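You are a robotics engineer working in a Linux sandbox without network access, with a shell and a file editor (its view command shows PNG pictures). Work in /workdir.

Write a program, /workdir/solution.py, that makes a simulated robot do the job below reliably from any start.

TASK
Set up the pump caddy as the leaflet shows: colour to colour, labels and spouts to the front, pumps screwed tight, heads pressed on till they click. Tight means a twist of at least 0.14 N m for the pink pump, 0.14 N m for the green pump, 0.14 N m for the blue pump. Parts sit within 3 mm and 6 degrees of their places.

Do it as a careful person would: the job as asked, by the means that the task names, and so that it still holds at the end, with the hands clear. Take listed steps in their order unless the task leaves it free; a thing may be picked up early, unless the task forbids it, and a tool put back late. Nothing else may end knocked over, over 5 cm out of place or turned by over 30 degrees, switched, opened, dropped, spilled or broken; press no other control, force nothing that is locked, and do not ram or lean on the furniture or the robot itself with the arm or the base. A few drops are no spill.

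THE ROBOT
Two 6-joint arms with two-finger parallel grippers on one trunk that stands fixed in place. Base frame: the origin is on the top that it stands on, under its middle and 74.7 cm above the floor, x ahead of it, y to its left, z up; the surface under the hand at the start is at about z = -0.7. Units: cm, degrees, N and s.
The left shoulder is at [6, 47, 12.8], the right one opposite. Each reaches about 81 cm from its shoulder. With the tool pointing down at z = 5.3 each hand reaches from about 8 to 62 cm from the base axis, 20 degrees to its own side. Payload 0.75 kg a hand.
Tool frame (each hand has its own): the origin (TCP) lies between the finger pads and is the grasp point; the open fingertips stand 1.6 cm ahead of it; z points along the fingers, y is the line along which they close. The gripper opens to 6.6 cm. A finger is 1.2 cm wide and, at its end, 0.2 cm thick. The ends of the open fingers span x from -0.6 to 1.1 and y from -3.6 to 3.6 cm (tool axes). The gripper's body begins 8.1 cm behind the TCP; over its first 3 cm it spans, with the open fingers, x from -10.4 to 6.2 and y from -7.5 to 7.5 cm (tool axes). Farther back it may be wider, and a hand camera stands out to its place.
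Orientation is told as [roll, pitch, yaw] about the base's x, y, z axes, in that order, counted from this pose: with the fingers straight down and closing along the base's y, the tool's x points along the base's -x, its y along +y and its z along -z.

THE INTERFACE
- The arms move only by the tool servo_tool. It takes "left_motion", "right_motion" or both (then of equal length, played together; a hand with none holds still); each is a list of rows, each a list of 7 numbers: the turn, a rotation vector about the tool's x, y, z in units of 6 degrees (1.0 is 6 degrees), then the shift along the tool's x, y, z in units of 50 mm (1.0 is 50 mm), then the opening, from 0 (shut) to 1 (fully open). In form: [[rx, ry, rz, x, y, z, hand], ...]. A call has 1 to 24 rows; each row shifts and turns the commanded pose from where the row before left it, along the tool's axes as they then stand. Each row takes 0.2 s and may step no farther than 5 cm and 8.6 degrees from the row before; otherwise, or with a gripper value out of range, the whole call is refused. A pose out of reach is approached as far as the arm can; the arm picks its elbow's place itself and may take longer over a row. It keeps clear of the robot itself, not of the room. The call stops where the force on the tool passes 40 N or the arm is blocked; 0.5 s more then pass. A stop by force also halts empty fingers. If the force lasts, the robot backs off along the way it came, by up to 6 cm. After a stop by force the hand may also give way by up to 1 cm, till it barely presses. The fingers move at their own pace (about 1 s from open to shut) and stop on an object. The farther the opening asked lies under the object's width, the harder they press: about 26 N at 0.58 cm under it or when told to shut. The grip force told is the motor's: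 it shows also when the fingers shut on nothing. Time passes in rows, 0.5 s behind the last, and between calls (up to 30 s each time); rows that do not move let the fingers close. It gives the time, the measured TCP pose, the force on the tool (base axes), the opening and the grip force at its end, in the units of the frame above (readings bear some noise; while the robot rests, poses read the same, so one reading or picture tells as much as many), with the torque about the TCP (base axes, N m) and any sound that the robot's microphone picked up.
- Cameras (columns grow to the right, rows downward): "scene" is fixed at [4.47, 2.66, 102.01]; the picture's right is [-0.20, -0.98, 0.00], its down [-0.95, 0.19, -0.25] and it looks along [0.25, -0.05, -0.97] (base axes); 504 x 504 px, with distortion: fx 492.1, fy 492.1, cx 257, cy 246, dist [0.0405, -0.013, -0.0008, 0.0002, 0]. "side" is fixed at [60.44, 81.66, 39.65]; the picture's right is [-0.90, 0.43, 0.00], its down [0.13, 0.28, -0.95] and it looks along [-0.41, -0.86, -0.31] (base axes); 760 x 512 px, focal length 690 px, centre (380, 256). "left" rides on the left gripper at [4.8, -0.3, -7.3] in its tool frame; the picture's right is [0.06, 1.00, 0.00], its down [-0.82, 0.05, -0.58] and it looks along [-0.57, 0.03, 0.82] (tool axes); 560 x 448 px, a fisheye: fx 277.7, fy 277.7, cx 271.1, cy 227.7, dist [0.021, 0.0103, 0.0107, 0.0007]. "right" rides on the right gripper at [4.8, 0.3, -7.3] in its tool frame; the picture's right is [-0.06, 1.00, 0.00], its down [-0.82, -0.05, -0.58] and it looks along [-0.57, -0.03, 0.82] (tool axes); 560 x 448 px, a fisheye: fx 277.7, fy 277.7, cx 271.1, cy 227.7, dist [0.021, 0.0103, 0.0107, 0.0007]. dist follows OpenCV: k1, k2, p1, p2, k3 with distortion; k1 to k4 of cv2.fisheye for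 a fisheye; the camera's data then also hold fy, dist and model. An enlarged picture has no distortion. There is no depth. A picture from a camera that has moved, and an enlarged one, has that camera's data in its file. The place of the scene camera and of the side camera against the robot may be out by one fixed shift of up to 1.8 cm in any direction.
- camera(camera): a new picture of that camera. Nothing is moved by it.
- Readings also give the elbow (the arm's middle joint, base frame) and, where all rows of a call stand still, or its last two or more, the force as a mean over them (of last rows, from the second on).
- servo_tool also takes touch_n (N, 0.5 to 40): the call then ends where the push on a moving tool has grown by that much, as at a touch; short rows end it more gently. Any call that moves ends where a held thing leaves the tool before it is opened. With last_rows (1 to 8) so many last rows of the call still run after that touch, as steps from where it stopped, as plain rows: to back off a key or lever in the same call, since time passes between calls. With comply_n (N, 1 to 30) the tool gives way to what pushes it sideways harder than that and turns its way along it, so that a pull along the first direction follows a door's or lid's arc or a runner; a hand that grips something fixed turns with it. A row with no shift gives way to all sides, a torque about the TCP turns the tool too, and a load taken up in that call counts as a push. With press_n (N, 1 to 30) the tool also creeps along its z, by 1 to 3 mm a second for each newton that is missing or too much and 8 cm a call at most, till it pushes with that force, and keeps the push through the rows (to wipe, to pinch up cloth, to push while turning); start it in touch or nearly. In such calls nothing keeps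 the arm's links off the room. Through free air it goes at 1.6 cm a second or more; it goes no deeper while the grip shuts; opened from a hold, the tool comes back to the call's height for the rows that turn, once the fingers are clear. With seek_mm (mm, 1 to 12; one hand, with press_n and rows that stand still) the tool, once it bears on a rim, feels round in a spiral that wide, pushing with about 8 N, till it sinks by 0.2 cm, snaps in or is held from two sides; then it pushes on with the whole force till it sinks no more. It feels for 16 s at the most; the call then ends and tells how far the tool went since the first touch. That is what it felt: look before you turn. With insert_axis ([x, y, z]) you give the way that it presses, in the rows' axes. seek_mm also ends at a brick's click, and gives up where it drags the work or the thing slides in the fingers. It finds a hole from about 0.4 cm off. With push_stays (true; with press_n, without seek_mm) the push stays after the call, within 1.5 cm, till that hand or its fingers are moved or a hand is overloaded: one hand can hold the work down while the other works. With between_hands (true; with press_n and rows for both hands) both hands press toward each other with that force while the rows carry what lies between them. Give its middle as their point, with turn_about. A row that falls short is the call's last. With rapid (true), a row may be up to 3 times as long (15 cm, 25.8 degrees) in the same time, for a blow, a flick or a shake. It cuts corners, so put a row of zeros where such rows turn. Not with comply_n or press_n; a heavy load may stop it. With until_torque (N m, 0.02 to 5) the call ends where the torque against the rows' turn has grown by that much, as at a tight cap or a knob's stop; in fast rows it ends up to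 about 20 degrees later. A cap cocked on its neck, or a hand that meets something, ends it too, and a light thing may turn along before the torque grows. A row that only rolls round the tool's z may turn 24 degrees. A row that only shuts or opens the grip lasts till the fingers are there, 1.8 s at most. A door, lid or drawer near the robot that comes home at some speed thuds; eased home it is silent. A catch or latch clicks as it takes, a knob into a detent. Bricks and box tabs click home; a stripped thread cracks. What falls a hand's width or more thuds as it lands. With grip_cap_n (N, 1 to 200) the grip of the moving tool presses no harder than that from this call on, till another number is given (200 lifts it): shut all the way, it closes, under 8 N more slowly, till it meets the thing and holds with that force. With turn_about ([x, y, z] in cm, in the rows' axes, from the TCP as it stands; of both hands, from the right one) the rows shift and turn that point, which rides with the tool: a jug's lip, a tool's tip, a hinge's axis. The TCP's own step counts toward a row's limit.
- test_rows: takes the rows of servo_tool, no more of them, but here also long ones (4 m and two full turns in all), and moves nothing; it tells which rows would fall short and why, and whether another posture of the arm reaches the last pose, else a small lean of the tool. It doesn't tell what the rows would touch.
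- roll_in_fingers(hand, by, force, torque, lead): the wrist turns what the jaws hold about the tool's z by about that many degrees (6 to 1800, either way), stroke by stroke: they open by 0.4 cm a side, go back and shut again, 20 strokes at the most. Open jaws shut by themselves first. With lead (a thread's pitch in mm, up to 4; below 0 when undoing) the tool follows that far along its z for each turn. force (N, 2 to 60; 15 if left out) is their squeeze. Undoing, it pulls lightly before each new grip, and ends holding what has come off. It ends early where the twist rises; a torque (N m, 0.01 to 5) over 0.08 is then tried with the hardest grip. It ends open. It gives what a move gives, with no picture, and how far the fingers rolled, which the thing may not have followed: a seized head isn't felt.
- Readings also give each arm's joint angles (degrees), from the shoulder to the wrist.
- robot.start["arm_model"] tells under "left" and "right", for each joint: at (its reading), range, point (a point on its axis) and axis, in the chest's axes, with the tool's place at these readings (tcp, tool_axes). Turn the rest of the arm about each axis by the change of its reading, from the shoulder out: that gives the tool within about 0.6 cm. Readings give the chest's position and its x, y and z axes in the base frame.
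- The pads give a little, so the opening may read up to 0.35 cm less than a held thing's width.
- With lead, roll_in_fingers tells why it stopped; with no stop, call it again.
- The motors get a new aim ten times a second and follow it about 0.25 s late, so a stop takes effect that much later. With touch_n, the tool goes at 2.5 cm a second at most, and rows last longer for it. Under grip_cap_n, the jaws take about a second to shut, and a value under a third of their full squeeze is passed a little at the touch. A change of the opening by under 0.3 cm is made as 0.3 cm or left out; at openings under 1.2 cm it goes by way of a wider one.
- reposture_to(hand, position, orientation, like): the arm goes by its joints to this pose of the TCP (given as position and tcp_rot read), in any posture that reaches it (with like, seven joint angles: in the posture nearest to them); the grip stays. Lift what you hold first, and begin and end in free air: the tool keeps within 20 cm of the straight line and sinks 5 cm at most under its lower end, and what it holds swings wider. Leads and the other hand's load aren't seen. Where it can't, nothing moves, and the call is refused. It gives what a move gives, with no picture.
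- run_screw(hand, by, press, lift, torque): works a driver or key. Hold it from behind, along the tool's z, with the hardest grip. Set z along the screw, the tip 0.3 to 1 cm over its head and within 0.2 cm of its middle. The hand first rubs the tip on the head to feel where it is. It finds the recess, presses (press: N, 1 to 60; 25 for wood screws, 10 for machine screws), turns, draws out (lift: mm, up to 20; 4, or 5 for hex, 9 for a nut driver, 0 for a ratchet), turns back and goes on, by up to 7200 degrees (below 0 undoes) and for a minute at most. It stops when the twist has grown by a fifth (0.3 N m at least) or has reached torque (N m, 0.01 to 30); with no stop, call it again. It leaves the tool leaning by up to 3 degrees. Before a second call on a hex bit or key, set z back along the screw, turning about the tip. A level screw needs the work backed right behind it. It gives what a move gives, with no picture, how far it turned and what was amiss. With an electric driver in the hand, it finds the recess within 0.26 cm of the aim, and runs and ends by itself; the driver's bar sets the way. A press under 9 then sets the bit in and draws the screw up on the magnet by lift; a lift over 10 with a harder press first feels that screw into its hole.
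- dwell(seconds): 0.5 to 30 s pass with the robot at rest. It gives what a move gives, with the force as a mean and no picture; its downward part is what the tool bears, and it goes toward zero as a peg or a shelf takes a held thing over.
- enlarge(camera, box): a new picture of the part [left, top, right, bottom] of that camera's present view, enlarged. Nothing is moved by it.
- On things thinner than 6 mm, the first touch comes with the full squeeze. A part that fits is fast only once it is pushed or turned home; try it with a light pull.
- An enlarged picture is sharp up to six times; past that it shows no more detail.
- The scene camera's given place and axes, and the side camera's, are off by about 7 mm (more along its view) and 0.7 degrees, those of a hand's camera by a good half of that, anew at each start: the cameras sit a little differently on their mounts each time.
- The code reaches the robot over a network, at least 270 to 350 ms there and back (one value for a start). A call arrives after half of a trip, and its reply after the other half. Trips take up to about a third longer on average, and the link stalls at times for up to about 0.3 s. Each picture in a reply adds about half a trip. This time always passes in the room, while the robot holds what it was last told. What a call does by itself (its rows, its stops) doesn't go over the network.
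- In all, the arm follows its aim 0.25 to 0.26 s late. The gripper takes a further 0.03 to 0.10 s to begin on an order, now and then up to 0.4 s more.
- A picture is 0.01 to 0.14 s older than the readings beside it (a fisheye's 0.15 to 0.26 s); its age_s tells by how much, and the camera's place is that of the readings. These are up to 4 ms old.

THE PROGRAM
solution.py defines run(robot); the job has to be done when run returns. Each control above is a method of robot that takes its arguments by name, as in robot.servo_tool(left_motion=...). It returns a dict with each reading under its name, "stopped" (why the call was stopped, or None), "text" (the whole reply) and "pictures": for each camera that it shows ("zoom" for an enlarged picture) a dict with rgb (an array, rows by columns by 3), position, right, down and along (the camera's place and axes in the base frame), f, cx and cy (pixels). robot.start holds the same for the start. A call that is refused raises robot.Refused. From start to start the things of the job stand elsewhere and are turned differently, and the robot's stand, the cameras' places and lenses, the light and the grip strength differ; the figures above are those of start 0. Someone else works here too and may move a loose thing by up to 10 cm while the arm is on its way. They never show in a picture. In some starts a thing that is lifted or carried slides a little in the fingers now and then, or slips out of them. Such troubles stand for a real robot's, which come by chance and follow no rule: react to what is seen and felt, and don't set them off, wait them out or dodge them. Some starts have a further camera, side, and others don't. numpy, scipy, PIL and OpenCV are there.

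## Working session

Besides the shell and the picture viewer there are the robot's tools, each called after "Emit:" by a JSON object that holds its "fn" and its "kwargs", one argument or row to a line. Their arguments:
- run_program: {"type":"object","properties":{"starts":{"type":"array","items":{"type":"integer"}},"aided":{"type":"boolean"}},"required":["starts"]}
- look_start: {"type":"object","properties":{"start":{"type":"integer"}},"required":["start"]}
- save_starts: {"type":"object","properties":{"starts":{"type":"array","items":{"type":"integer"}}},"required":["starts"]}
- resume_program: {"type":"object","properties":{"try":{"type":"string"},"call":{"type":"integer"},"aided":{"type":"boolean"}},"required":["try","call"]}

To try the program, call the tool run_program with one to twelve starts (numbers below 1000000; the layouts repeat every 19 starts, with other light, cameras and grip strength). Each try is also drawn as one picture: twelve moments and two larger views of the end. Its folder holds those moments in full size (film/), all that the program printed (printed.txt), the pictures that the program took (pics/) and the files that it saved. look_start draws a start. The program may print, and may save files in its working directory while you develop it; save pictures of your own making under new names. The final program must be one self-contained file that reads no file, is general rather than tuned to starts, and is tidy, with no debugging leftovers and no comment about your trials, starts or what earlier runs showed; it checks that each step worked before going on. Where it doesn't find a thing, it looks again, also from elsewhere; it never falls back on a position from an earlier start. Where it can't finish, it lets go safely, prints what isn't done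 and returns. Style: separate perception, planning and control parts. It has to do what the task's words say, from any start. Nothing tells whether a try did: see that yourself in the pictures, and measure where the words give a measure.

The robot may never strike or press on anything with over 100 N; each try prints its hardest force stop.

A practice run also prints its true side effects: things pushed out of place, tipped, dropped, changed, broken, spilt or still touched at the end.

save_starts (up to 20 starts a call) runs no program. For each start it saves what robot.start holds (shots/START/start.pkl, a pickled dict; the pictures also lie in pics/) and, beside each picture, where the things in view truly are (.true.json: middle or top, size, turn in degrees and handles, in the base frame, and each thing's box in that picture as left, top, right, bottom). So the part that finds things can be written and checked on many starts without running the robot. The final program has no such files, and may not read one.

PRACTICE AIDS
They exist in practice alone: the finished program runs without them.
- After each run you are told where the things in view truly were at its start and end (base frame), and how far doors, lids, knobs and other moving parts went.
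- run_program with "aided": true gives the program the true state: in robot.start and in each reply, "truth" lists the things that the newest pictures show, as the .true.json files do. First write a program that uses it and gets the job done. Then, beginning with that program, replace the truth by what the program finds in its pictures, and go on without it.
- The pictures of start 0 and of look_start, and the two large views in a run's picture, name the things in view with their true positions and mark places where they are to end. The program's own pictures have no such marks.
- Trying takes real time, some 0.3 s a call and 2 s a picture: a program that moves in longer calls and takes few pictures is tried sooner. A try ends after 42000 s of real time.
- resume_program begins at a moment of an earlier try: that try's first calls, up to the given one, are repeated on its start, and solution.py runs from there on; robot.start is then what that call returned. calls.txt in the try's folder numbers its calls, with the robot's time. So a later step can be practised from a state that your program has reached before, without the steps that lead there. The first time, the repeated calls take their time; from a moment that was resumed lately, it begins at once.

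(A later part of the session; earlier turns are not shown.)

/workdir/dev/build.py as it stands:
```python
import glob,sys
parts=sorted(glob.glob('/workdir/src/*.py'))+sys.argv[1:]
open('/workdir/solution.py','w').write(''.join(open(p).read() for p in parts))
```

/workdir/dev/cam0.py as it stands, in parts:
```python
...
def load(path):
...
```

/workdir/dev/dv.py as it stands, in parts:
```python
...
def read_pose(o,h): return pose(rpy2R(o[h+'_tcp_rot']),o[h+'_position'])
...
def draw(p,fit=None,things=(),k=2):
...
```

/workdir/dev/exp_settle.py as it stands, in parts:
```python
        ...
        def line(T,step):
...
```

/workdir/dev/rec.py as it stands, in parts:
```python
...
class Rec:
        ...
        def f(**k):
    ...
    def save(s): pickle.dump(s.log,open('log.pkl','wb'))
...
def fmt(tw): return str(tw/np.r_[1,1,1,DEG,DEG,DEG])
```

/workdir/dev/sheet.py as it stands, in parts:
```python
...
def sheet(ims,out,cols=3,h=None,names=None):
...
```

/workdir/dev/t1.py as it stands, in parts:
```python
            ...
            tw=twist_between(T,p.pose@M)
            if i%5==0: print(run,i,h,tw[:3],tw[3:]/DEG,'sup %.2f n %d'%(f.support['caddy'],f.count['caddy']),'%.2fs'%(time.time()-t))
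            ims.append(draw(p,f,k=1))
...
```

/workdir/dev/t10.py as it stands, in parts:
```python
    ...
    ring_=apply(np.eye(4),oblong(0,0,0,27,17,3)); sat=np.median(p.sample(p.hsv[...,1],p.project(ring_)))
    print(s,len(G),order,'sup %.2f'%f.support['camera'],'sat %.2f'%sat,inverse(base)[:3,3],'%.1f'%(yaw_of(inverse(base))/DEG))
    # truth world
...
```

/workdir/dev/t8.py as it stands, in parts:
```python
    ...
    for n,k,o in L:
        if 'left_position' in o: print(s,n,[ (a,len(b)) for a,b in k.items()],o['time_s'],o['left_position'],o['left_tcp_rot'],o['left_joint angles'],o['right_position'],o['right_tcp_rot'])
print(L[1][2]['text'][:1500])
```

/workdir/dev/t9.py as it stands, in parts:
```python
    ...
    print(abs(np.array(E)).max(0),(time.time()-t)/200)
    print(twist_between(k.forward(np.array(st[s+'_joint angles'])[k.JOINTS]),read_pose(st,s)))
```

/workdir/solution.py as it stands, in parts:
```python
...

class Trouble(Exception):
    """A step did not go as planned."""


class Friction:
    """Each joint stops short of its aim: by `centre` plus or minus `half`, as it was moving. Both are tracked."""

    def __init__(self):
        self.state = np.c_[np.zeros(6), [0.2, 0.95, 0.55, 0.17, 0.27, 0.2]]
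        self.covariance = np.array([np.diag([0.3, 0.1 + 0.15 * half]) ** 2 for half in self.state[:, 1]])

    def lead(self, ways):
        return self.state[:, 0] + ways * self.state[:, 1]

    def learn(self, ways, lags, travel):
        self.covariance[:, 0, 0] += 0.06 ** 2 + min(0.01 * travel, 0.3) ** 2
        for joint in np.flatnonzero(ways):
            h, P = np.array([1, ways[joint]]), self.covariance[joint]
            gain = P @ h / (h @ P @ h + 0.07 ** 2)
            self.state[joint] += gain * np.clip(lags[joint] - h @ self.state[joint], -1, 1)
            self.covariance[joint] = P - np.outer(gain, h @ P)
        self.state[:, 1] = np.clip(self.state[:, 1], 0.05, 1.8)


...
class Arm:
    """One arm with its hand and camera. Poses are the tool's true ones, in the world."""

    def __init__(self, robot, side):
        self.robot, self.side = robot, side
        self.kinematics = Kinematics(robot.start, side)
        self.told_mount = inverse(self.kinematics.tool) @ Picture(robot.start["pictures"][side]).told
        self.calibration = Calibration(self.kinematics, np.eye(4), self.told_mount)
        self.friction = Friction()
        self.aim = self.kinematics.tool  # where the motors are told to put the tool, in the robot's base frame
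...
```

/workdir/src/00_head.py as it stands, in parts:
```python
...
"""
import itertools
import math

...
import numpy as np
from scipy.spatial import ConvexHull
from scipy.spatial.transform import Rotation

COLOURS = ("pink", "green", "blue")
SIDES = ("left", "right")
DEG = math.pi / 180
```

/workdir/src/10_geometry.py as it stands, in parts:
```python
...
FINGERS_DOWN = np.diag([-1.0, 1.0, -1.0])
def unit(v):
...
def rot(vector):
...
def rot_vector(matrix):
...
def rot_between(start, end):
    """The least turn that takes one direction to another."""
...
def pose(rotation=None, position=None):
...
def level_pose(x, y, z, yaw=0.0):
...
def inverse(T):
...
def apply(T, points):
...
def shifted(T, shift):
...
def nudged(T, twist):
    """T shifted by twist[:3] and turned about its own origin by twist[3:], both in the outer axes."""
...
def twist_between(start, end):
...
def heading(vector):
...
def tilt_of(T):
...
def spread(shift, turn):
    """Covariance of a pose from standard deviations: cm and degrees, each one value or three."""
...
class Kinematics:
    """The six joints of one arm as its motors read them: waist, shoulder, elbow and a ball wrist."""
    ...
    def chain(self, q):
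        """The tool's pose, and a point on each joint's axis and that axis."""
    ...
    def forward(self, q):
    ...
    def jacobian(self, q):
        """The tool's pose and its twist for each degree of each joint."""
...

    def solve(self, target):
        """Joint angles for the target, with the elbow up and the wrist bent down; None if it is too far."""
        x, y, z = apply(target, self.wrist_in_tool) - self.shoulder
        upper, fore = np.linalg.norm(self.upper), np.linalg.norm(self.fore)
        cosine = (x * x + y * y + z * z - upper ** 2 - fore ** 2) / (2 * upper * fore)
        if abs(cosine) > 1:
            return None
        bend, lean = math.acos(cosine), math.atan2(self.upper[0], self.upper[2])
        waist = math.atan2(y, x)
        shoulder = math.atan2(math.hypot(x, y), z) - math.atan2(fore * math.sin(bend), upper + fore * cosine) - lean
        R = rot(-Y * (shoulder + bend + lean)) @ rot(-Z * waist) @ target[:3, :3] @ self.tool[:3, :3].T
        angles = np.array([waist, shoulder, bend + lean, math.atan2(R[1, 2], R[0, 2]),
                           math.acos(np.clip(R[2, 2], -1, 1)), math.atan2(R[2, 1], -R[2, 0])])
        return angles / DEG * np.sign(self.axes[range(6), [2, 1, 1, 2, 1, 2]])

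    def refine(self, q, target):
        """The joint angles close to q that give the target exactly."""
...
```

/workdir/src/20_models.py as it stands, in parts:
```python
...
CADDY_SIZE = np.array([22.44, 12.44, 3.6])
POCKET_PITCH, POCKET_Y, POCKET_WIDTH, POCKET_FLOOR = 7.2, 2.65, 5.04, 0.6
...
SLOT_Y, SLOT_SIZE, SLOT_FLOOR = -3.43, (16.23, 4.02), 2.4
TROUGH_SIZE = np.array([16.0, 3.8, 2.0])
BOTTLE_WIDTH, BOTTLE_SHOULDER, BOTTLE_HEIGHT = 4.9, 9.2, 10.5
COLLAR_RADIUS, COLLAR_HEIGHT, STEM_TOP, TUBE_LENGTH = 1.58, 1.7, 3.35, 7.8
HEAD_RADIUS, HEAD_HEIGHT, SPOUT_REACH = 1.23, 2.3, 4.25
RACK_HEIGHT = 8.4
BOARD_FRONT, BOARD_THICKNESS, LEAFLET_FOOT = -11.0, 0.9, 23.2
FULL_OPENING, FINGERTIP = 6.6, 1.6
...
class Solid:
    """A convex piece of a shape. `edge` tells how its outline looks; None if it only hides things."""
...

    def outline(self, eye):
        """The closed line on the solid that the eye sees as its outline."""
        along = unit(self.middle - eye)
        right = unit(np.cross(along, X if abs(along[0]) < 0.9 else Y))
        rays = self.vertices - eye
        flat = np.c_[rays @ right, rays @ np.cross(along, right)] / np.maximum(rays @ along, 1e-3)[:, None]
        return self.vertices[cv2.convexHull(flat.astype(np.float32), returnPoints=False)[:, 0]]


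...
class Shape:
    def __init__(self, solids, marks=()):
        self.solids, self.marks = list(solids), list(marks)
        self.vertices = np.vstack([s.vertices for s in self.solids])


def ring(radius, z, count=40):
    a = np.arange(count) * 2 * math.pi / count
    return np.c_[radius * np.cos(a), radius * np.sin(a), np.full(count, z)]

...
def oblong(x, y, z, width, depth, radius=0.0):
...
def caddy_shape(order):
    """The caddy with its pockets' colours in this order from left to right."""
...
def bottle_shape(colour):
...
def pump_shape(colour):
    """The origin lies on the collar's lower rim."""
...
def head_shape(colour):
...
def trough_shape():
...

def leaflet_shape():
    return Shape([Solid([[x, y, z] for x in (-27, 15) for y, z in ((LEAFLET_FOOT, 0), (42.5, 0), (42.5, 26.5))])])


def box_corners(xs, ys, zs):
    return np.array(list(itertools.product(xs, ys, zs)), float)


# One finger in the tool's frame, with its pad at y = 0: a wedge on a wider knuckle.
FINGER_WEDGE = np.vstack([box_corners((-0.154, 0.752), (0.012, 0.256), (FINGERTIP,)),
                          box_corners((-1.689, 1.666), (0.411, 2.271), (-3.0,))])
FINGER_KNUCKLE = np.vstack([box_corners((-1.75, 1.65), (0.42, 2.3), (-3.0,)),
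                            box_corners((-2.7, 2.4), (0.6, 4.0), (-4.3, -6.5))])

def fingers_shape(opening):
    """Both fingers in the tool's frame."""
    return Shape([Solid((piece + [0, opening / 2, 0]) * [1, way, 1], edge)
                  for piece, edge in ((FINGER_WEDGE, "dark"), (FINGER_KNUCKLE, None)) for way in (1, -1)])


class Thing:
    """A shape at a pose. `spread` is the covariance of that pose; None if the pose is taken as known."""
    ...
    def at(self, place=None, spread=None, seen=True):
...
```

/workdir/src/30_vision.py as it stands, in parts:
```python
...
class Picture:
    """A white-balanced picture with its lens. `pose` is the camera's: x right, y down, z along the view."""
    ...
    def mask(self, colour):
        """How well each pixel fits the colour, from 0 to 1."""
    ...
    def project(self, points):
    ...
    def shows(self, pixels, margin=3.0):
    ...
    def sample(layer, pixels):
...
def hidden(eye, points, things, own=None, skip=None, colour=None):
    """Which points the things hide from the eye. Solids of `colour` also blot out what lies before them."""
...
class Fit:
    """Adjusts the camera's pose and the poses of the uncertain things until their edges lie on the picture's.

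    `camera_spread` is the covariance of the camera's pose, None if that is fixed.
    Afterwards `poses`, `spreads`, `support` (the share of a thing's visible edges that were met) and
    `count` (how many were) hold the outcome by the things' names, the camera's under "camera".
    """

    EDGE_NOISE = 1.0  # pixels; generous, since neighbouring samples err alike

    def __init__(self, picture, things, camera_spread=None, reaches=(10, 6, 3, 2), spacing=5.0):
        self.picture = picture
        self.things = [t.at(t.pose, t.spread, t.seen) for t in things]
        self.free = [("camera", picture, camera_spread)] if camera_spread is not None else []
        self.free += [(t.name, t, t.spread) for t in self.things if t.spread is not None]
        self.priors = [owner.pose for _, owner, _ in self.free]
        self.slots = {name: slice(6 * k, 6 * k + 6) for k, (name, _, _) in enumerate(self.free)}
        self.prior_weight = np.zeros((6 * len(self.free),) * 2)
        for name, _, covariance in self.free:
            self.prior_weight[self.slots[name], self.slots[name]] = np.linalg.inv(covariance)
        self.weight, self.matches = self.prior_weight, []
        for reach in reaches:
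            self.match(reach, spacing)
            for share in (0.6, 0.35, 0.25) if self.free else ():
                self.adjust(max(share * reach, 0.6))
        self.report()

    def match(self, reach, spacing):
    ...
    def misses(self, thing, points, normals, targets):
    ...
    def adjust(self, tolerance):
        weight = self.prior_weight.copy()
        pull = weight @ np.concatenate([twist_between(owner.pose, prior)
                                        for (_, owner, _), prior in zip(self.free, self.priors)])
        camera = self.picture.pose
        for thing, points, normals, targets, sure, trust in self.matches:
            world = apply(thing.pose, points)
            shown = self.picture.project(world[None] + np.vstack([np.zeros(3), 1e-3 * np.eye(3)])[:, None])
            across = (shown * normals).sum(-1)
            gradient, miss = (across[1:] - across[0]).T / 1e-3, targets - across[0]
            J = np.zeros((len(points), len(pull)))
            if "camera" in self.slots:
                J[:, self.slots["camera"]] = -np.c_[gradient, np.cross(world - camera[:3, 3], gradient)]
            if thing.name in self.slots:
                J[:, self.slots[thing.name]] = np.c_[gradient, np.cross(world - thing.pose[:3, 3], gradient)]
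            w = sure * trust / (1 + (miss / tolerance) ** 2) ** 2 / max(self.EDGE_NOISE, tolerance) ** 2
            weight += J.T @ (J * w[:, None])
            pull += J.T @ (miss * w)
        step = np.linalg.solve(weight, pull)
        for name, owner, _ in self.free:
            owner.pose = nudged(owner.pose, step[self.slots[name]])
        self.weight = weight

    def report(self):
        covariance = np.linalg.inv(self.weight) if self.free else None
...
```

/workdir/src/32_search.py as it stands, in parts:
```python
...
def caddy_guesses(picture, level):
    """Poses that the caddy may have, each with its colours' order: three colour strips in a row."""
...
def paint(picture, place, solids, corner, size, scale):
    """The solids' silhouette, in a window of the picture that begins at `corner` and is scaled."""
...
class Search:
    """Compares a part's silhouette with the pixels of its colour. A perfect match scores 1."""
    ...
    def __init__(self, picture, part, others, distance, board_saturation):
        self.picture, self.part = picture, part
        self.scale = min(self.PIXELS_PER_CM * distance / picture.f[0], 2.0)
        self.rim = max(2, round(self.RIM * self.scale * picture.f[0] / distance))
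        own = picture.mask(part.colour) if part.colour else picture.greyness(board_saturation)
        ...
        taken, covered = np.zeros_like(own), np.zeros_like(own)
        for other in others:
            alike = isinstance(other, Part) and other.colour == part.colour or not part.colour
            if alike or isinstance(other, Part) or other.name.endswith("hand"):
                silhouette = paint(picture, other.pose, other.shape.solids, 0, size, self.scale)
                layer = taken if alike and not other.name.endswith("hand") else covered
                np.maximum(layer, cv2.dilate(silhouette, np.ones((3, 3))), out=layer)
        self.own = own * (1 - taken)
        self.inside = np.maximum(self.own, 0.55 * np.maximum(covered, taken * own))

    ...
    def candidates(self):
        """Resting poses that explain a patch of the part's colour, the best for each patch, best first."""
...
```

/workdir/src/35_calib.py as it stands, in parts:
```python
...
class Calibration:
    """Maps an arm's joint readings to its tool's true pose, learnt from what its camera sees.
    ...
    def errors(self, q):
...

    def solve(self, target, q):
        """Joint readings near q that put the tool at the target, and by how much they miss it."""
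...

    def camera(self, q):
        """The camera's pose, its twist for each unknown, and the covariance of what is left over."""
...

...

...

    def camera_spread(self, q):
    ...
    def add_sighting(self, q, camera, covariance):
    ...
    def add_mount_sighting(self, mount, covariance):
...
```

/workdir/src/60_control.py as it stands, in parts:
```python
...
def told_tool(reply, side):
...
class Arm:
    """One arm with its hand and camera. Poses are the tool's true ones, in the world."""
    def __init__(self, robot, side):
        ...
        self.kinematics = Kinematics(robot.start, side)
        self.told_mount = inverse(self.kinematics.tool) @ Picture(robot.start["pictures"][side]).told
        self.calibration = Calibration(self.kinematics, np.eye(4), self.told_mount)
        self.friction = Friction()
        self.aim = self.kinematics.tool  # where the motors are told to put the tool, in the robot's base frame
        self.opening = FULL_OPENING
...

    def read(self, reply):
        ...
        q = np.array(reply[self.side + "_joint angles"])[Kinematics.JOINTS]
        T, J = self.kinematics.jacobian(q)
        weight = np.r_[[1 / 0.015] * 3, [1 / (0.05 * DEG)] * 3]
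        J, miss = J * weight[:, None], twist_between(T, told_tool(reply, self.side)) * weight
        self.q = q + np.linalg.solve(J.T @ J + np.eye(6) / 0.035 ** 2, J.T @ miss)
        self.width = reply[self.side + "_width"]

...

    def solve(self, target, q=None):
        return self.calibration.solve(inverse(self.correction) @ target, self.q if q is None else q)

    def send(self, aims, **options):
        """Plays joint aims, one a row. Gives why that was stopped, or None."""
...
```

```bash
cd /workdir && cat > dev/t11.py <<'EOF'
from dv import *
ims=[]
def hand_shape():
    return Shape(fingers_shape(6.6).solids+[Solid(box_corners((-3,3),(-7.5,7.5),(-8.1,-11.1))),Solid(box_corners((-10.4,-3),(-2.6,2.6),(-8.1,-15))),Solid(box_corners((3,6.2),(-2,2),(-7.3,-11))),Solid(box_corners((-3,3),(-3.5,3.5),(-11,-23)))])
for s in range(19):
    st=pickle.load(open(f'../shots/{s}/start.pkl','rb'))
    if 'side' not in st['pictures']: continue
    p=Picture(st['pictures']['side'])
    for h in SIDES:
        T=read_pose(st,h); u=p.project(apply(T,[0,0,-9])); d=np.linalg.norm(T[:3,3]-p.pose[:3,3]); r=int(17*p.f[0]/d)
        if u[0]>r*.7 and u[1]>r*.5 and u[0]<760-r*.7 and u[1]<512-r*.7 and d<95:
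            im=draw(p,None,[Thing('h',hand_shape(),T)],k=2); x,y=(u*2).astype(int); r*=2
            im=cv2.copyMakeBorder(im,r,r,r,r,0)[y:y+2*r,x:x+2*r]; ims.append((255*(im/255)**0.6).astype(np.uint8))
print(len(ims)); sheet(ims[:6],'../v/a.png',3,520)
EOF
cd dev; python3 t11.py
```

```text
17
```

View /workdir/v/a.png

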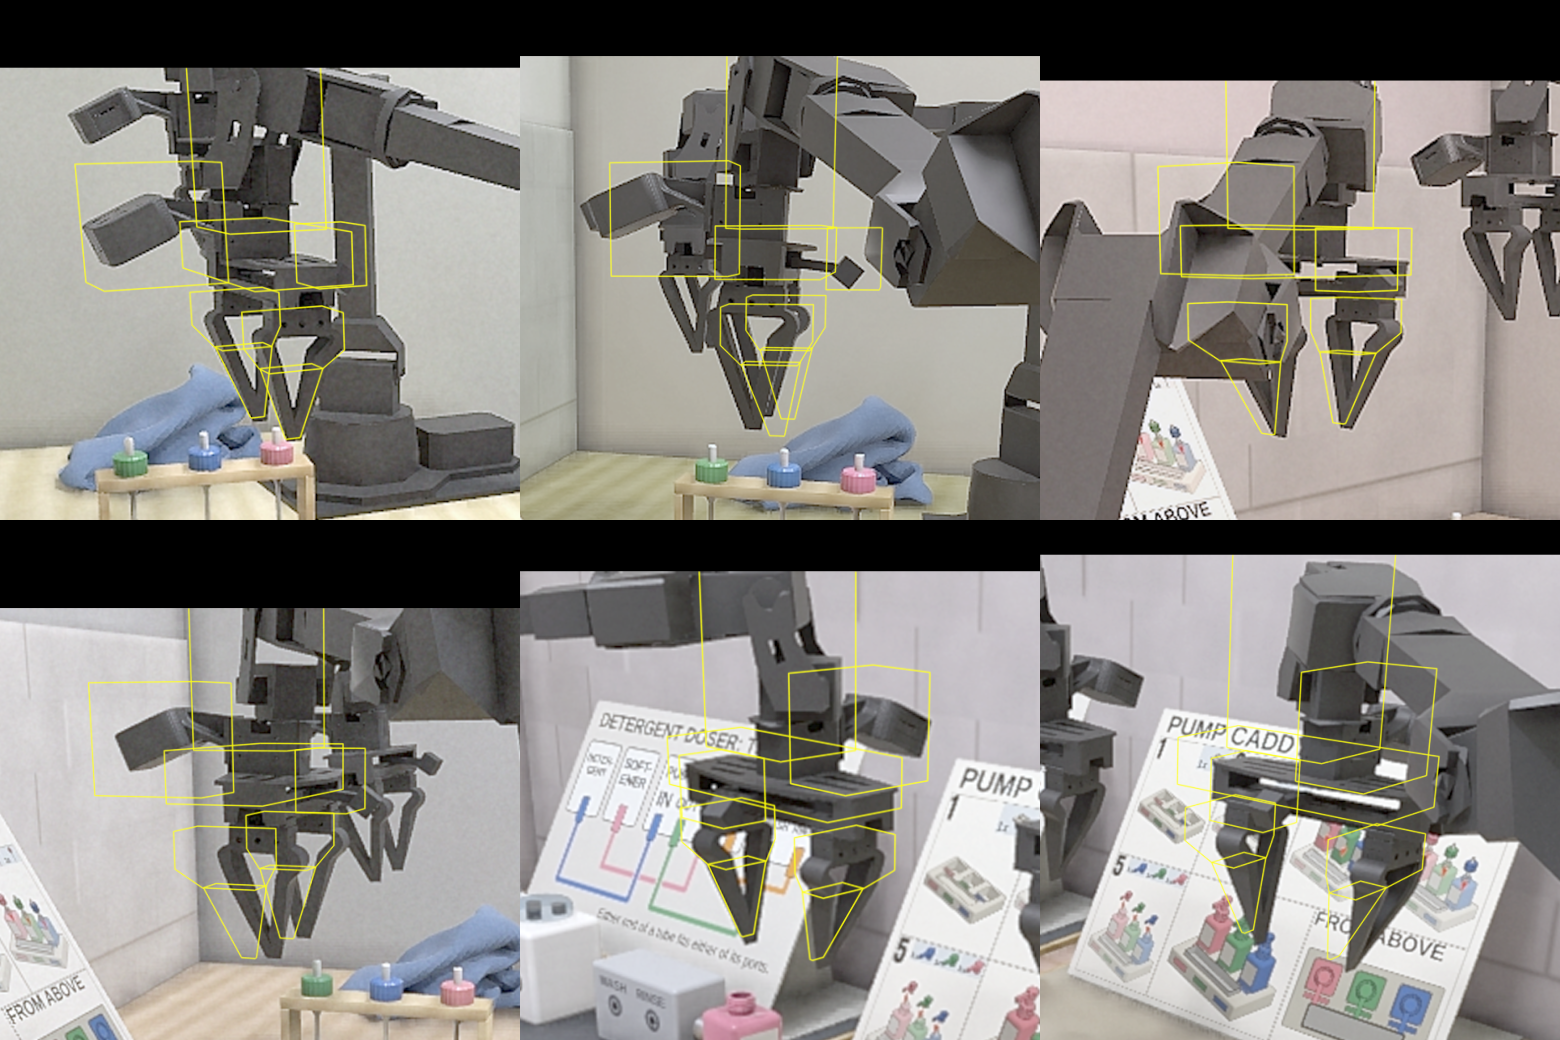

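```bash
cd /workdir && python3 - <<'EOF'
p='/workdir/src/35_calib.py'; s=open(p).read()
i=s.index('    def solve(self, target, q):'); j=s.index('    def camera(self, q):')
s=s[:i]+'''    def solve(self, target):
        """Joint readings that put the tool at the target; None if it is too far."""
        target = inverse(self.base) @ target
        true = self.kinematics.solve(target)
        if true is None:
            return None
        T, J = self.kinematics.jacobian(true)
        true = true + np.linalg.solve(J.T @ J + 1e-7 * np.eye(6), J.T @ twist_between(T, target))
        return true - self.errors(true - self.values[self.OFFSETS])

'''+s[j:]
open(p,'w').write(s)
p='/workdir/src/60_control.py'; s=open(p).read()
s=s.replace('''        self.told_mount = inverse(self.kinematics.tool) @ Picture(robot.start["pictures"][side]).told
''','''        self.told_mount = inverse(told_tool(robot.start, side)) @ Picture(robot.start["pictures"][side]).told
''')
s=s.replace("self.aim = self.kinematics.tool  #","self.aim = told_tool(robot.start, side)  #")
i=s.index('        T, J = self.kinematics.jacobian(q)\n        weight'); j=s.index('        self.width = reply')
s=s[:i]+"        self.q = self.kinematics.refine(q, told_tool(reply, self.side))\n"+s[j:]
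s=s.replace('''    def solve(self, target, q=None):
        return self.calibration.solve(inverse(self.correction) @ target, self.q if q is None else q)''','''    def solve(self, target):
        return self.calibration.solve(inverse(self.correction) @ target)''')
open(p,'w').write(s)
EOF
cat > dev/exp_sync.py <<'EOF'
def run(robot):
    rb=Rec(robot); side='left'; arm=Arm(rb,side); K=arm.kinematics
    def rep(T):
        t=arm.reply['time_s']
        arm.read(rb.reposture_to(hand=side,position=T[:3,3].tolist(),orientation=Rotation.from_matrix(T[:3,:3]@FINGERS_DOWN).as_euler('xyz',degrees=True).tolist()))
        arm.aim=T; print('rep %.1fs'%(arm.reply['time_s']-t),fmt(twist_between(T,K.forward(arm.q))),arm.reply['stopped'])
    def centre(tag):
        T=arm.aim; q0=K.solve(T); E=[]
        for sg in (1,-1):
            arm.send([q0+sg*np.array([2,-3,-2,2,2,2]),q0+sg*np.array([1,-1.5,-1,1,1,1]),q0,q0,q0]); E.append(arm.q)
        print(tag,'centre',np.mean(E,0)-q0,fmt(twist_between(T,K.forward(np.mean(E,0)))),'half',(E[0]-E[1])/2)
    def row(dz,n=1,op=0.0): return [[0,0,0,0,0,dz/5,op]]*n
    def show(tag): print(tag,arm.reply['stopped'],'z %.2f'%K.forward(arm.q)[2,3],'aim z %.2f'%arm.aim[2,3],arm.reply[side+'_contact_force'],arm.reply['time_s'])
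    T0=pose(FINGERS_DOWN,[26,20,24]); centre('start')
    rep(T0); centre('rep1'); rep(T0); centre('rep2'); rep(shifted(T0,[0,0,1])); centre('rep3')
    T1=pose(FINGERS_DOWN,[18,20,8]); arm.opening=0
    arm.send([K.solve(shifted(T1,[0,0,8])),K.solve(T1)]); centre('low')
    rep(T1); centre('rep low')
    def raw(rows,**k):
        arm.read(rb.servo_tool(left_motion=rows,**k)); arm.aim=shifted(arm.aim,[0,0,-5*sum(r[5] for r in rows)]); show(str(k)); 
        if k: print('   ',[l for l in arm.reply['text'].split('\n') if not l.startswith(('left_','right_','chest','time'))])
    raw(row(1,5)+row(0,2))
    for i in range(8): raw(row(0.25,2)+row(0,2))
    raw(row(-1,9)+row(0,2)); centre('after plain')
    raw(row(0.5,20),touch_n=5); z=K.forward(arm.q)[2,3]; raw(row(0,3)); arm.aim=pose(T1[:3,:3],[18,20,z])
    raw(row(-1,6)+row(0,2)); centre('after touch')
    rep(T1); raw(row(1,6)+row(0,2)); raw(row(0,10),press_n=15); z=K.forward(arm.q)[2,3]; raw(row(0,3)); arm.aim=pose(T1[:3,:3],[18,20,z])
    raw(row(-1,6)+row(0,2)); centre('after press')
    rep(T1); centre('end')
    rb.save()
EOF
python3 dev/build.py dev/rec.py dev/exp_sync.py
```

```text
(no output)
```

Emit:
{"fn": "run_program", "kwargs": {
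  "starts": [0],
  "aided": true
}}

```text
start 0: the program ran to its end; ended at 80 s after 44 calls; force stops 2, the hardest at 48 N; side effects: none; picture: runs/008_start0/film.png
truly, at the start (base frame, cm): pink shampoo bottle middle [31.1, 24.8, 5.4], turned -28.0 degrees; green conditioner bottle middle [39.6, 11.2, 5.4], turned -67.0 degrees; blue body wash bottle middle [42.5, 31.8, 2.6], turned 99.0 degrees; drip trough middle [43.8, -5.8, 1.2], turned -99.0 degrees; pink pump middle [22.7, -28.5, 6.4], turned -99.0 degrees; pink pump head middle [29.3, -21.4, 1.3], turned -99.0 degrees; green pump middle [36.5, -30.5, 6.4], turned -99.0 degrees; green pump head middle [22.4, -20.3, 1.3], turned -99.0 degrees; blue pump middle [29.6, -29.5, 6.4], turned -99.0 degrees; blue pump head middle [36.2, -22.4, 1.3], turned -99.0 degrees; pump caddy middle [29.4, -3.7, 2.0], turned -99.0 degrees; caddy work board middle [45.2, -6.1, 3.9], turned -99.0 degrees; caddy leaflet middle [62.8, -2.6, 13.4], turned -99.0 degrees; orange coupling middle [37.5, 37.3, 1.0], turned -106.0 degrees; green coupling middle [28.2, 38.7, 1.0], turned -106.0 degrees; inlet block middle [54.4, 38.6, 4.1], turned -99.0 degrees
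truly, at the end (base frame, cm): pink shampoo bottle middle [31.1, 24.8, 5.4], turned -28.0 degrees; green conditioner bottle middle [39.6, 11.2, 5.4], turned -67.0 degrees; blue body wash bottle middle [42.5, 31.8, 2.6], turned 99.0 degrees; drip trough middle [43.8, -5.8, 1.2], turned -99.0 degrees; pink pump middle [22.7, -28.5, 6.4], turned -99.0 degrees; pink pump head middle [29.3, -21.4, 1.3], turned -99.0 degrees; green pump middle [36.5, -30.5, 6.4], turned -99.0 degrees; green pump head middle [22.4, -20.3, 1.3], turned -99.0 degrees; blue pump middle [29.6, -29.5, 6.4], turned -99.0 degrees; blue pump head middle [36.2, -22.4, 1.3], turned -99.0 degrees; green coupling middle [28.2, 38.7, 1.0], turned -106.0 degrees; pump caddy middle [29.4, -3.7, 2.0], turned -99.0 degrees; orange coupling middle [37.5, 37.3, 1.0], turned -106.0 degrees; blue coupling middle [33.7, 43.9, 1.0], turned -106.0 degrees; caddy work board middle [45.2, -6.1, 3.9], turned -99.0 degrees; pink coupling middle [43.0, 42.5, 1.0], turned -106.0 degrees
 z 3.00 [1.9, -2.1, 4.6] 30.7
{} None z 2.53 aim z 2.50 [0.8, -2.6, 5.2] 32.3
{} None z 2.05 aim z 2.00 [0.3, -1.6, 4.1] 34.0
{} None z 1.47 aim z 1.50 [1.1, -0.6, 4.7] 35.6
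{} None z 1.05 aim z 1.00 [0.2, -1.5, 4.0] 37.2
{} None z 0.94 aim z 0.50 [-0.4, 3.3, 25.1] 38.8
{} stopped in row 4 (left hand): the force on the tool passed its limit at 43 N (the readings are from after the stop); the commanded pose is now the measured one z 0.97 aim z -0.00 [-0.6, 2.6, -1.1] 40.3
{} None z 0.96 aim z -0.50 [-2.3, 2.5, 9.2] 41.9
{} None z 0.96 aim z -1.00 [-2.9, 9.2, 31.6] 43.5
{} None z 8.14 aim z 8.00 [1.3, 0.8, -6.0] 46.6
after plain centre [ 0.16 -1.13 -0.53 -0.02  1.51 -0.06] [-0.12  0.08  0.82 -0.14 -0.08 -0.27] half [ 0.08 -0.81 -0.45  0.19  0.16  0.16]
{'touch_n': 5} stopped in row 19 (left hand): the force on the tool changed by as much as was asked; the commanded pose now lies on the row's line, as far along as the tool got z 0.95 aim z -2.01 [-1.3, 3.7, 4.7] 54.9
    ["left joints allow a turn about the tool's z of: [240.0, -110.0]", 'stops so far: 1, the hardest at 43 N', "stopped in row 19 (left hand): the force on the tool changed by as much as was asked; the commanded pose now lies on the row's line, as far along as the tool got"]
{} None z 0.95 aim z -2.01 [-1.2, 3.6, 5.0] 56.3
{} None z 6.16 aim z 6.95 [-0.8, 1.3, -5.5] 58.7
after touch centre [ 0.29  0.08  0.32 -0.06 -1.38 -0.23] [-0.02 -0.30 -0.18 -0.88 -0.45 -0.60] half [ 0.35 -0.66 -0.44 -0.05  0.10  0.41]
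rep 1.1s [-0.27  0.52 -1.22  1.77  0.97 -0.44] None
{} None z 2.03 aim z 2.00 [1.1, -1.5, 4.5] 65.8
{'press_n': 15} stopped in row 5 (left hand): the force on the tool passed its limit at 48 N (the readings are from after the stop); the commanded pose is now the measured one z 0.96 aim z 2.00 [0.0, -1.6, 4.6] 67.5
    ["left joints allow a turn about the tool's z of: [240.0, -110.0]", 'stops so far: 2, the hardest at 48 N', 'stopped in row 5 (left hand): the force on the tool passed its limit at 48 N (the readings are from after the stop); the commanded pose is now the measured one']
{} None z 0.96 aim z 2.00 [-0.5, 0.4, 3.8] 69.0
{} None z 6.22 aim z 6.96 [-0.3, 0.7, -5.2] 71.4
after press centre [-0.18 -0.35  0.68  0.22 -0.46 -0.51] [-0.08  0.22 -0.12 -0.19  0.11 -0.25] half [ 0.05 -0.89 -0.40  0.14  0.14 -0.06]
rep 1.0s [-0.15  0.54 -1.19  1.83  0.76 -0.10] None
end centre [-0.11  0.81  0.29  0.01  0.04 -0.25] [-0.06  0.26 -0.55  1.03  0.47 -0.18] half [ 0.15 -0.86 -0.36  0.24  0.21  0.20]
```

```bash
cd /workdir && cat runs/008_start0/printed.txt
```

```text
start centre [ 0.09  0.09  0.80  0.05 -0.51  0.18] [-0.08 -0.07 -0.48  0.28  0.25  0.03] half [ 0.18 -0.92 -0.51  0.18  0.29  0.30]
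rep 2.0s [ 0.17 -0.37 -0.95  1.63  1.03 -0.14] None
rep1 centre [-0.11  0.88  0.18  0.12  0.10 -0.16] [ 0.05 -0.05 -0.61  0.86  0.78 -0.10] half [ 0.05 -0.88 -0.56  0.17  0.28  0.06]
rep 1.0s [ 0.16 -0.04 -1.42  1.89  1.35 -0.10] None
rep2 centre [-0.05  0.97  0.23 -0.05  0.14 -0.06] [ 0.07 -0.02 -0.70  1.11  0.76 -0.05] half [ 0.20 -0.92 -0.40  0.11  0.16  0.25]
rep 1.0s [ 0.14 -0.05 -1.49  2.08  1.37 -0.09] None
rep3 centre [-0.03  0.83  0.63 -0.04 -0.24 -0.05] [ 0.05 -0.02 -0.82  1.00  0.69 -0.06] half [ 0.17 -0.86 -0.39  0.00  0.20  0.24]
low centre [ 0.07  0.70  0.54  0.03 -0.16 -0.00] [-0.18  0.30 -0.60  0.98  0.45 -0.10] half [ 0.05 -0.87 -0.45  0.14  0.21  0.19]
rep 1.0s [-0.22  0.51 -1.18  1.92  0.75 -0.38] None
rep low centre [-0.06  0.66  0.30  0.16  0.10 -0.16] [-0.13  0.25 -0.48  0.92  0.55 -0.06] half [ 0.12 -0.81 -0.64  0.22  0.36  0.19]
{} None z 3.07 aim z 3.00 [1.9, -2.1, 4.6] 30.7
{} None z 2.53 aim z 2.50 [0.8, -2.6, 5.2] 32.3
{} None z 2.05 aim z 2.00 [0.3, -1.6, 4.1] 34.0
{} None z 1.47 aim z 1.50 [1.1, -0.6, 4.7] 35.6
{} None z 1.05 aim z 1.00 [0.2, -1.5, 4.0] 37.2
{} None z 0.94 aim z 0.50 [-0.4, 3.3, 25.1] 38.8
{} stopped in row 4 (left hand): the force on the tool passed its limit at 43 N (the readings are from after the stop); the commanded pose is now the measured one z 0.97 aim z -0.00 [-0.6, 2.6, -1.1] 40.3
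{} None z 0.96 aim z -0.50 [-2.3, 2.5, 9.2] 41.9
{} None z 0.96 aim z -1.00 [-2.9, 9.2, 31.6] 43.5
{} None z 8.14 aim z 8.00 [1.3, 0.8, -6.0] 46.6
after plain centre [ 0.16 -1.13 -0.53 -0.02  1.51 -0.06] [-0.12  0.08  0.82 -0.14 -0.08 -0.27] half [ 0.08 -0.81 -0.45  0.19  0.16  0.16]
{'touch_n': 5} stopped in row 19 (left hand): the force on the tool changed by as much as was asked; the commanded pose now lies on the row's line, as far along as the tool got z 0.95 aim z -2.01 [-1.3, 3.7, 4.7] 54.9
    ["left joints allow a turn about the tool's z of: [240.0, -110.0]", 'stops so far: 1, the hardest at 43 N', "stopped in row 19 (left hand): the force on the tool changed by as much as was asked; the commanded pose now lies on the row's line, as far along as the tool got"]
{} None z 0.95 aim z -2.01 [-1.2, 3.6, 5.0] 56.3
{} None z 6.16 aim z 6.95 [-0.8, 1.3, -5.5] 58.7
after touch centre [ 0.29  0.08  0.32 -0.06 -1.38 -0.23] [-0.02 -0.30 -0.18 -0.88 -0.45 -0.60] half [ 0.35 -0.66 -0.44 -0.05  0.10  0.41]
rep 1.1s [-0.27  0.52 -1.22  1.77  0.97 -0.44] None
{} None z 2.03 aim z 2.00 [1.1, -1.5, 4.5] 65.8
{'press_n': 15} stopped in row 5 (left hand): the force on the tool passed its limit at 48 N (the readings are from after the stop); the commanded pose is now the measured one z 0.96 aim z 2.00 [0.0, -1.6, 4.6] 67.5
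    ["left joints allow a turn about the tool's z of: [240.0, -110.0]", 'stops so far: 2, the hardest at 48 N', 'stopped in row 5 (left hand): the force on the tool passed its limit at 48 N (the readings are from after the stop); the commanded pose is now the measured one']
{} None z 0.96 aim z 2.00 [-0.5, 0.4, 3.8] 69.0
{} None z 6.22 aim z 6.96 [-0.3, 0.7, -5.2] 71.4
after press centre [-0.18 -0.35  0.68  0.22 -0.46 -0.51] [-0.08  0.22 -0.12 -0.19  0.11 -0.25] half [ 0.05 -0.89 -0.40  0.14  0.14 -0.06]
rep 1.0s [-0.15  0.54 -1.19  1.83  0.76 -0.10] None
end centre [-0.11  0.81  0.29  0.01  0.04 -0.25] [-0.06  0.26 -0.55  1.03  0.47 -0.18] half [ 0.15 -0.86 -0.36  0.24  0.21  0.20]
```

```bash
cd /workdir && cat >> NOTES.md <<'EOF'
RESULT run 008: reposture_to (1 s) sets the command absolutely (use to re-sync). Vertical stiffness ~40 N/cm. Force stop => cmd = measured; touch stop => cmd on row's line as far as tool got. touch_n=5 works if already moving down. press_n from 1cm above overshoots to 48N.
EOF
python3 - <<'EOF'
p='/workdir/src/20_models.py'; s=open(p).read()
s=s.replace('''    def outline(self, eye):''','''    def skin(self, spacing):
        """Points all over the surface, about `spacing` apart."""
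        points = [self.vertices]
        for a, b, c in self.vertices[ConvexHull(self.vertices).simplices]:
            n = math.ceil(2 * max(np.linalg.norm(b - a), np.linalg.norm(c - a), np.linalg.norm(c - b)) / spacing)
            i, j = np.nonzero(np.add.outer(np.arange(n + 1), np.arange(n + 1)) <= n)
            points.append(a + np.outer(i / n, b - a) + np.outer(j / n, c - a))
        points = np.vstack(points)
        return points[np.unique(np.round(points / spacing), axis=0, return_index=True)[1]]

    def outline(self, eye):''')
s=s.replace('''        self.vertices = np.vstack([s.vertices for s in self.solids])
''','''        self.vertices = np.vstack([s.vertices for s in self.solids])

    @functools.cached_property
    def skin(self):
        return np.vstack([s.skin(0.9) for s in self.solids])
''')
i=s.index('def leaflet_shape'); j=s.index('def box_corners(')
s=s[:i]+s[j:]
s=s.replace('''# One finger in the tool's frame''','''def box_shape(*boxes):
    return Shape([Solid(box_corners(*box)) for box in boxes])


def leaflet_shape():
    return Shape([Solid([[x, y, z] for x in (-27, 15) for y, z in ((LEAFLET_FOOT, 0), (42.5, 0), (42.5, 26.5))])])


def rack_shape(length):
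    """The pumps' rack, along its frame's y."""
    return box_shape(((-2.3, 2.3), (-length / 2, length / 2), (0, RACK_HEIGHT)))


WORK_TOP = box_shape(((-90, 90), (-60, 60), (-9, -BOARD_THICKNESS)), ((-90, 30), (BOARD_FRONT, 43), (-9, 0)))
NEXT_STATION = box_shape(((-85, -37), (14.5, 45), (0, 8.5)), ((-85, -54), (8, 45), (0, 12)), ((-85, -34), (26, 45), (0, 27)))
ROBOT_STANDS = box_shape(((-6.5, 6.5), (-6.5, 6.5), (-2, 6)), ((-4, 4), (-4, 4), (0, 90)),
                         *[box for y in (-47, 47) for box in (((-20, 20), (y - 13, y + 13), (-2, 2)),
                                                              ((-12, 13), (y - 7, y + 7), (0, 16)))])

# The hand's body in the tool's frame: the fingers' rail, the two cameras and the wrist.
HAND_BODY = box_shape(((-3, 3), (-7.5, 7.5), (-11.1, -7.5)), ((-10.4, -3), (-2.6, 2.6), (-15, -8.6)),
                      ((3, 6.2), (-1.5, 1.5), (-10, -7.0)), ((-3, 3), (-3.5, 3.5), (-22, -11.1)))

# One finger in the tool's frame''')
s=s.replace('''def fingers_shape(opening):''','''@functools.lru_cache(maxsize=None)
def fingers_shape(opening):''')
open(p,'w').write(s)
p='/workdir/src/00_head.py'; s=open(p).read()
s=s.replace("import itertools","import functools\nimport itertools").replace("from scipy.spatial import ConvexHull\n","from scipy.spatial import ConvexHull\nfrom scipy.spatial.distance import cdist\n")
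s+='''

class Trouble(Exception):
    """A step did not go as planned."""
'''
open(p,'w').write(s)

p='/workdir/src/30_vision.py'; s=open(p).read()
s=s.replace('''    def __init__(self, picture, things, camera_spread=None, reaches=(10, 6, 3, 2), spacing=5.0):
        self.picture = picture
        self.things = [t.at(t.pose, t.spread, t.seen) for t in things]
''','''    def __init__(self, picture, things, camera_spread=None, reaches=(10, 6, 3, 2), spacing=5.0, riders=()):
        self.picture = picture
        self.riders = [t.at(seen=False) for t in riders]
        self.things = [t.at(t.pose, t.spread, t.seen) for t in things] + self.riders
''')
s=s.replace('''            owner.pose = nudged(owner.pose, step[self.slots[name]])
''','''            owner.pose = nudged(owner.pose, step[self.slots[name]])
        for rider in self.riders:
            rider.pose = self.picture.pose @ inverse(camera) @ rider.pose
''')
s=s.replace('''None if that is fixed.
''','''None if that is fixed; `riders` move with the
    camera and only hide things.
''')
open(p,'w').write(s)

p='/workdir/src/32_search.py'; s=open(p).read()
i=s.index("        for other in others:\n"); j=s.index("        self.own = own")
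s=s[:i]+'''        for other in others:
            alike = not part.colour or getattr(other, "colour", None) == part.colour
            silhouette = paint(picture, other.pose, other.shape.solids, 0, size, self.scale)
            layer = taken if alike else covered
            if alike or isinstance(other, Part):
                np.maximum(layer, cv2.dilate(silhouette, np.ones((3, 3))), out=layer)
'''+s[j:]
open(p,'w').write(s)
EOF
cat > src/25_parts.py <<'EOF'


class Grip:
    """A way to hold a part: `tool` is the tool's pose in the part's frame."""

    def __init__(self, point, closing_deg, lean_deg, pad, width, cost=0.0):
        """The pad point (in the tool's frame) lies on the part's point; the fingers lean about their closing line."""
        closing = rot(Z * closing_deg * DEG) @ Y
        along = rot(closing * lean_deg * DEG) @ -Z
        R = np.c_[np.cross(closing, along), closing, along]
        self.tool, self.point = pose(R, point - R @ pad), np.asarray(point, float)
        self.lean, self.width = lean_deg, width
        self.cost = cost + (lean_deg / 35) ** 2 * (1.0 if lean_deg < 0 else 1.5)


class Part(Thing):
    """One of the things to be put together. `pose` is None until it has been found."""

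    kind = None
    FULL_TURN = 2 * math.pi
    period = FULL_TURN  # turned about its own axis by this, its outline is the same; 0 if round
    turns = (0.0,)  # turns about its own axis that make no difference to the job
    ups = (Z,)  # which of its own directions may point up when it lies loose
    spare = 1.6  # how much wider than the part the fingers open to take it
    depth = 0.0  # how far it must be lifted to come clear of its seat
    grips = ()

    def __init__(self, colour, shape, seat, host):
        super().__init__(f"{colour} {self.kind}" if colour else self.kind, shape, None)
        self.colour = colour
        self.own_seat, self.host = seat, host  # its place in the frame of the thing that takes it
        self.seated = False
        self.body = [s for s in shape.solids if s.edge == colour or not colour]
        corners = np.vstack([s.vertices for s in self.body])
        self.middle = (corners.min(0) + corners.max(0)) / 2

    @property
    def seat(self):
        return self.host.pose @ self.own_seat

    @property
    def upright(self):
        return tilt_of(self.pose) < 25 * DEG

    def resting(self, up, yaw, x, y, ground):
        """The pose in which it rests on the ground with its middle over (x, y)."""
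        R = rot(Z * yaw) @ rot_between(up, Z)
        middle = R @ self.middle
        return pose(R, [x - middle[0], y - middle[1], ground - (self.shape.vertices @ R[2]).min()])

    def lift(self, place):
        """How far it is to be drawn straight up from this pose."""
        return 2.0 + (self.depth if np.linalg.norm(place[:2, 3] - self.seat[:2, 3]) < 1.0 else 0.0)


class Trough(Part):
    kind, period, turns, depth = "trough", math.pi, (0.0, math.pi), CADDY_SIZE[2] - SLOT_FLOOR
    grips = [Grip([x, 0, TROUGH_SIZE[2]], 0, lean, [0.3, 0, 1.0], TROUGH_SIZE[1], abs(x + 2.5) / 5)
             for x in (-2.5, 0.0, 2.5) for lean in (0, -15, -30, -45, 15, 30)]

    def __init__(self, caddy):
        super().__init__(None, trough_shape(), level_pose(0, SLOT_Y, SLOT_FLOOR), caddy)


class Bottle(Part):
    kind, period, ups, depth = "bottle", math.pi / 2, (Z, Y), CADDY_SIZE[2] - POCKET_FLOOR
    grips = [Grip([0, 0, z], closing, lean, [0.2, 0, 0.6], BOTTLE_WIDTH, cost)
             for z, cost, leans in ((7.4, 0.0, (0, -15, -30, -45, 15, 30)), (6.0, 0.5, (-45, -60, -75, 45, 60)))
             for closing in (0, 90, 180, 270) for lean in leans]

    def __init__(self, colour, caddy, x):
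        super().__init__(colour, bottle_shape(colour), level_pose(x, POCKET_Y, POCKET_FLOOR), caddy)
        self.label_known = False


class Pump(Part):
    kind, period, turns, ups = "pump", 0.0, np.arange(24) * 15 * DEG, (Z, unit([0, 1, 0.17]))
    depth = TUBE_LENGTH + 1.0
    grips = [Grip([0, 0, 0.85], 0, lean, [0.0 if lean == 0 else 0.25, 0, 1.0], 2 * COLLAR_RADIUS)
             for lean in (0, -15, -30, -45, -60, 15, 30, 45)]

    def __init__(self, colour, bottle):
        super().__init__(colour, pump_shape(colour), level_pose(0, 0, COLLAR_SEAT), bottle)

    def resting(self, up, yaw, x, y, ground):
        """Upright, it hangs in the rack."""
        return level_pose(x, y, RACK_HEIGHT, yaw) if up[2] == 1 else super().resting(up, yaw, x, y, ground)

    def lift(self, place):
        return TUBE_LENGTH + 1.5 if tilt_of(place) < 25 * DEG else 2.0


class Head(Part):
    kind, ups, depth = "head", (Z,), 1.0
    grips = [Grip([0, 0, 1.75], side + off, lean, [0.2, 0, 0.8], 2 * HEAD_RADIUS, (off / 40) ** 2)
             for side in (90, 270) for off in (0, -18, 18, -35, 35) for lean in (0, -15, -30, -45, 15, 30, 45)]

    def __init__(self, colour, pump):
        super().__init__(colour, head_shape(colour), level_pose(0, 0, HEAD_SEAT), pump)

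    @property
    def seat(self):
        """The spout points to the caddy's front, however the pump is turned."""
        return pose(position=apply(self.host.pose, self.own_seat[:3, 3]))


def ground_level(x, y):
    """The height of the surface on which a loose thing rests."""
    if abs(x) < CADDY_SIZE[0] / 2 and abs(y) < CADDY_SIZE[1] / 2:
        return CADDY_SIZE[2]
    return 0.0 if y > BOARD_FRONT else -BOARD_THICKNESS


def in_work_area(x, y):
    return abs(x) < 52 and -34 < y < LEAFLET_FOOT


class World:
    """What is known about the work place. `base` is the pose of the robot's base frame in it."""

    def __init__(self, order, base):
        self.base = base
        self.caddy = Thing("caddy", caddy_shape(order), np.eye(4))
        self.leaflet = Thing("leaflet", leaflet_shape(), np.eye(4))
        self.rack = None
        self.trough = Trough(self.caddy)
        self.bottles = [Bottle(colour, self.caddy, k * POCKET_PITCH) for colour, k in zip(order, (-1, 0, 1))]
        self.pumps = [Pump(bottle.colour, bottle) for bottle in self.bottles]
        self.heads = [Head(pump.colour, pump) for pump in self.pumps]
        self.parts = [self.trough, *self.bottles, *self.pumps, *self.heads]

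    def add_rack(self):
        """The rack stands under the pumps that hang in it."""
        points = np.array([p.pose[:2, 3] for p in self.pumps if p.pose is not None and p.upright and not p.seated])
        if len(points) > 1:
            a, b = max(itertools.combinations(points, 2), key=lambda ends: np.linalg.norm(ends[0] - ends[1]))
            place = level_pose(*(a + b) / 2, 0, heading(b - a) - math.pi / 2)
            self.rack = Thing("rack", rack_shape(np.linalg.norm(b - a) + 7), place)

    def things(self, *without):
        """The things on the work top whose poses are known."""
        return [t for t in (self.caddy, self.leaflet, self.rack, *self.parts)
                if t is not None and t.pose is not None and t not in without]

    def obstacles(self, *without):
        fixtures = (("top", WORK_TOP, np.eye(4)), ("next", NEXT_STATION, np.eye(4)), ("stands", ROBOT_STANDS, self.base))
        return self.things(*without) + [Thing(*fixture) for fixture in fixtures]
EOF
sed -i 's/^RACK_HEIGHT = 8.4/COLLAR_SEAT, HEAD_SEAT = 9.3, 2.3  # heights of a collar on its bottle and of a head on its collar\nRACK_HEIGHT = 8.4/' src/20_models.py
cat > src/50_planning.py <<'EOF'


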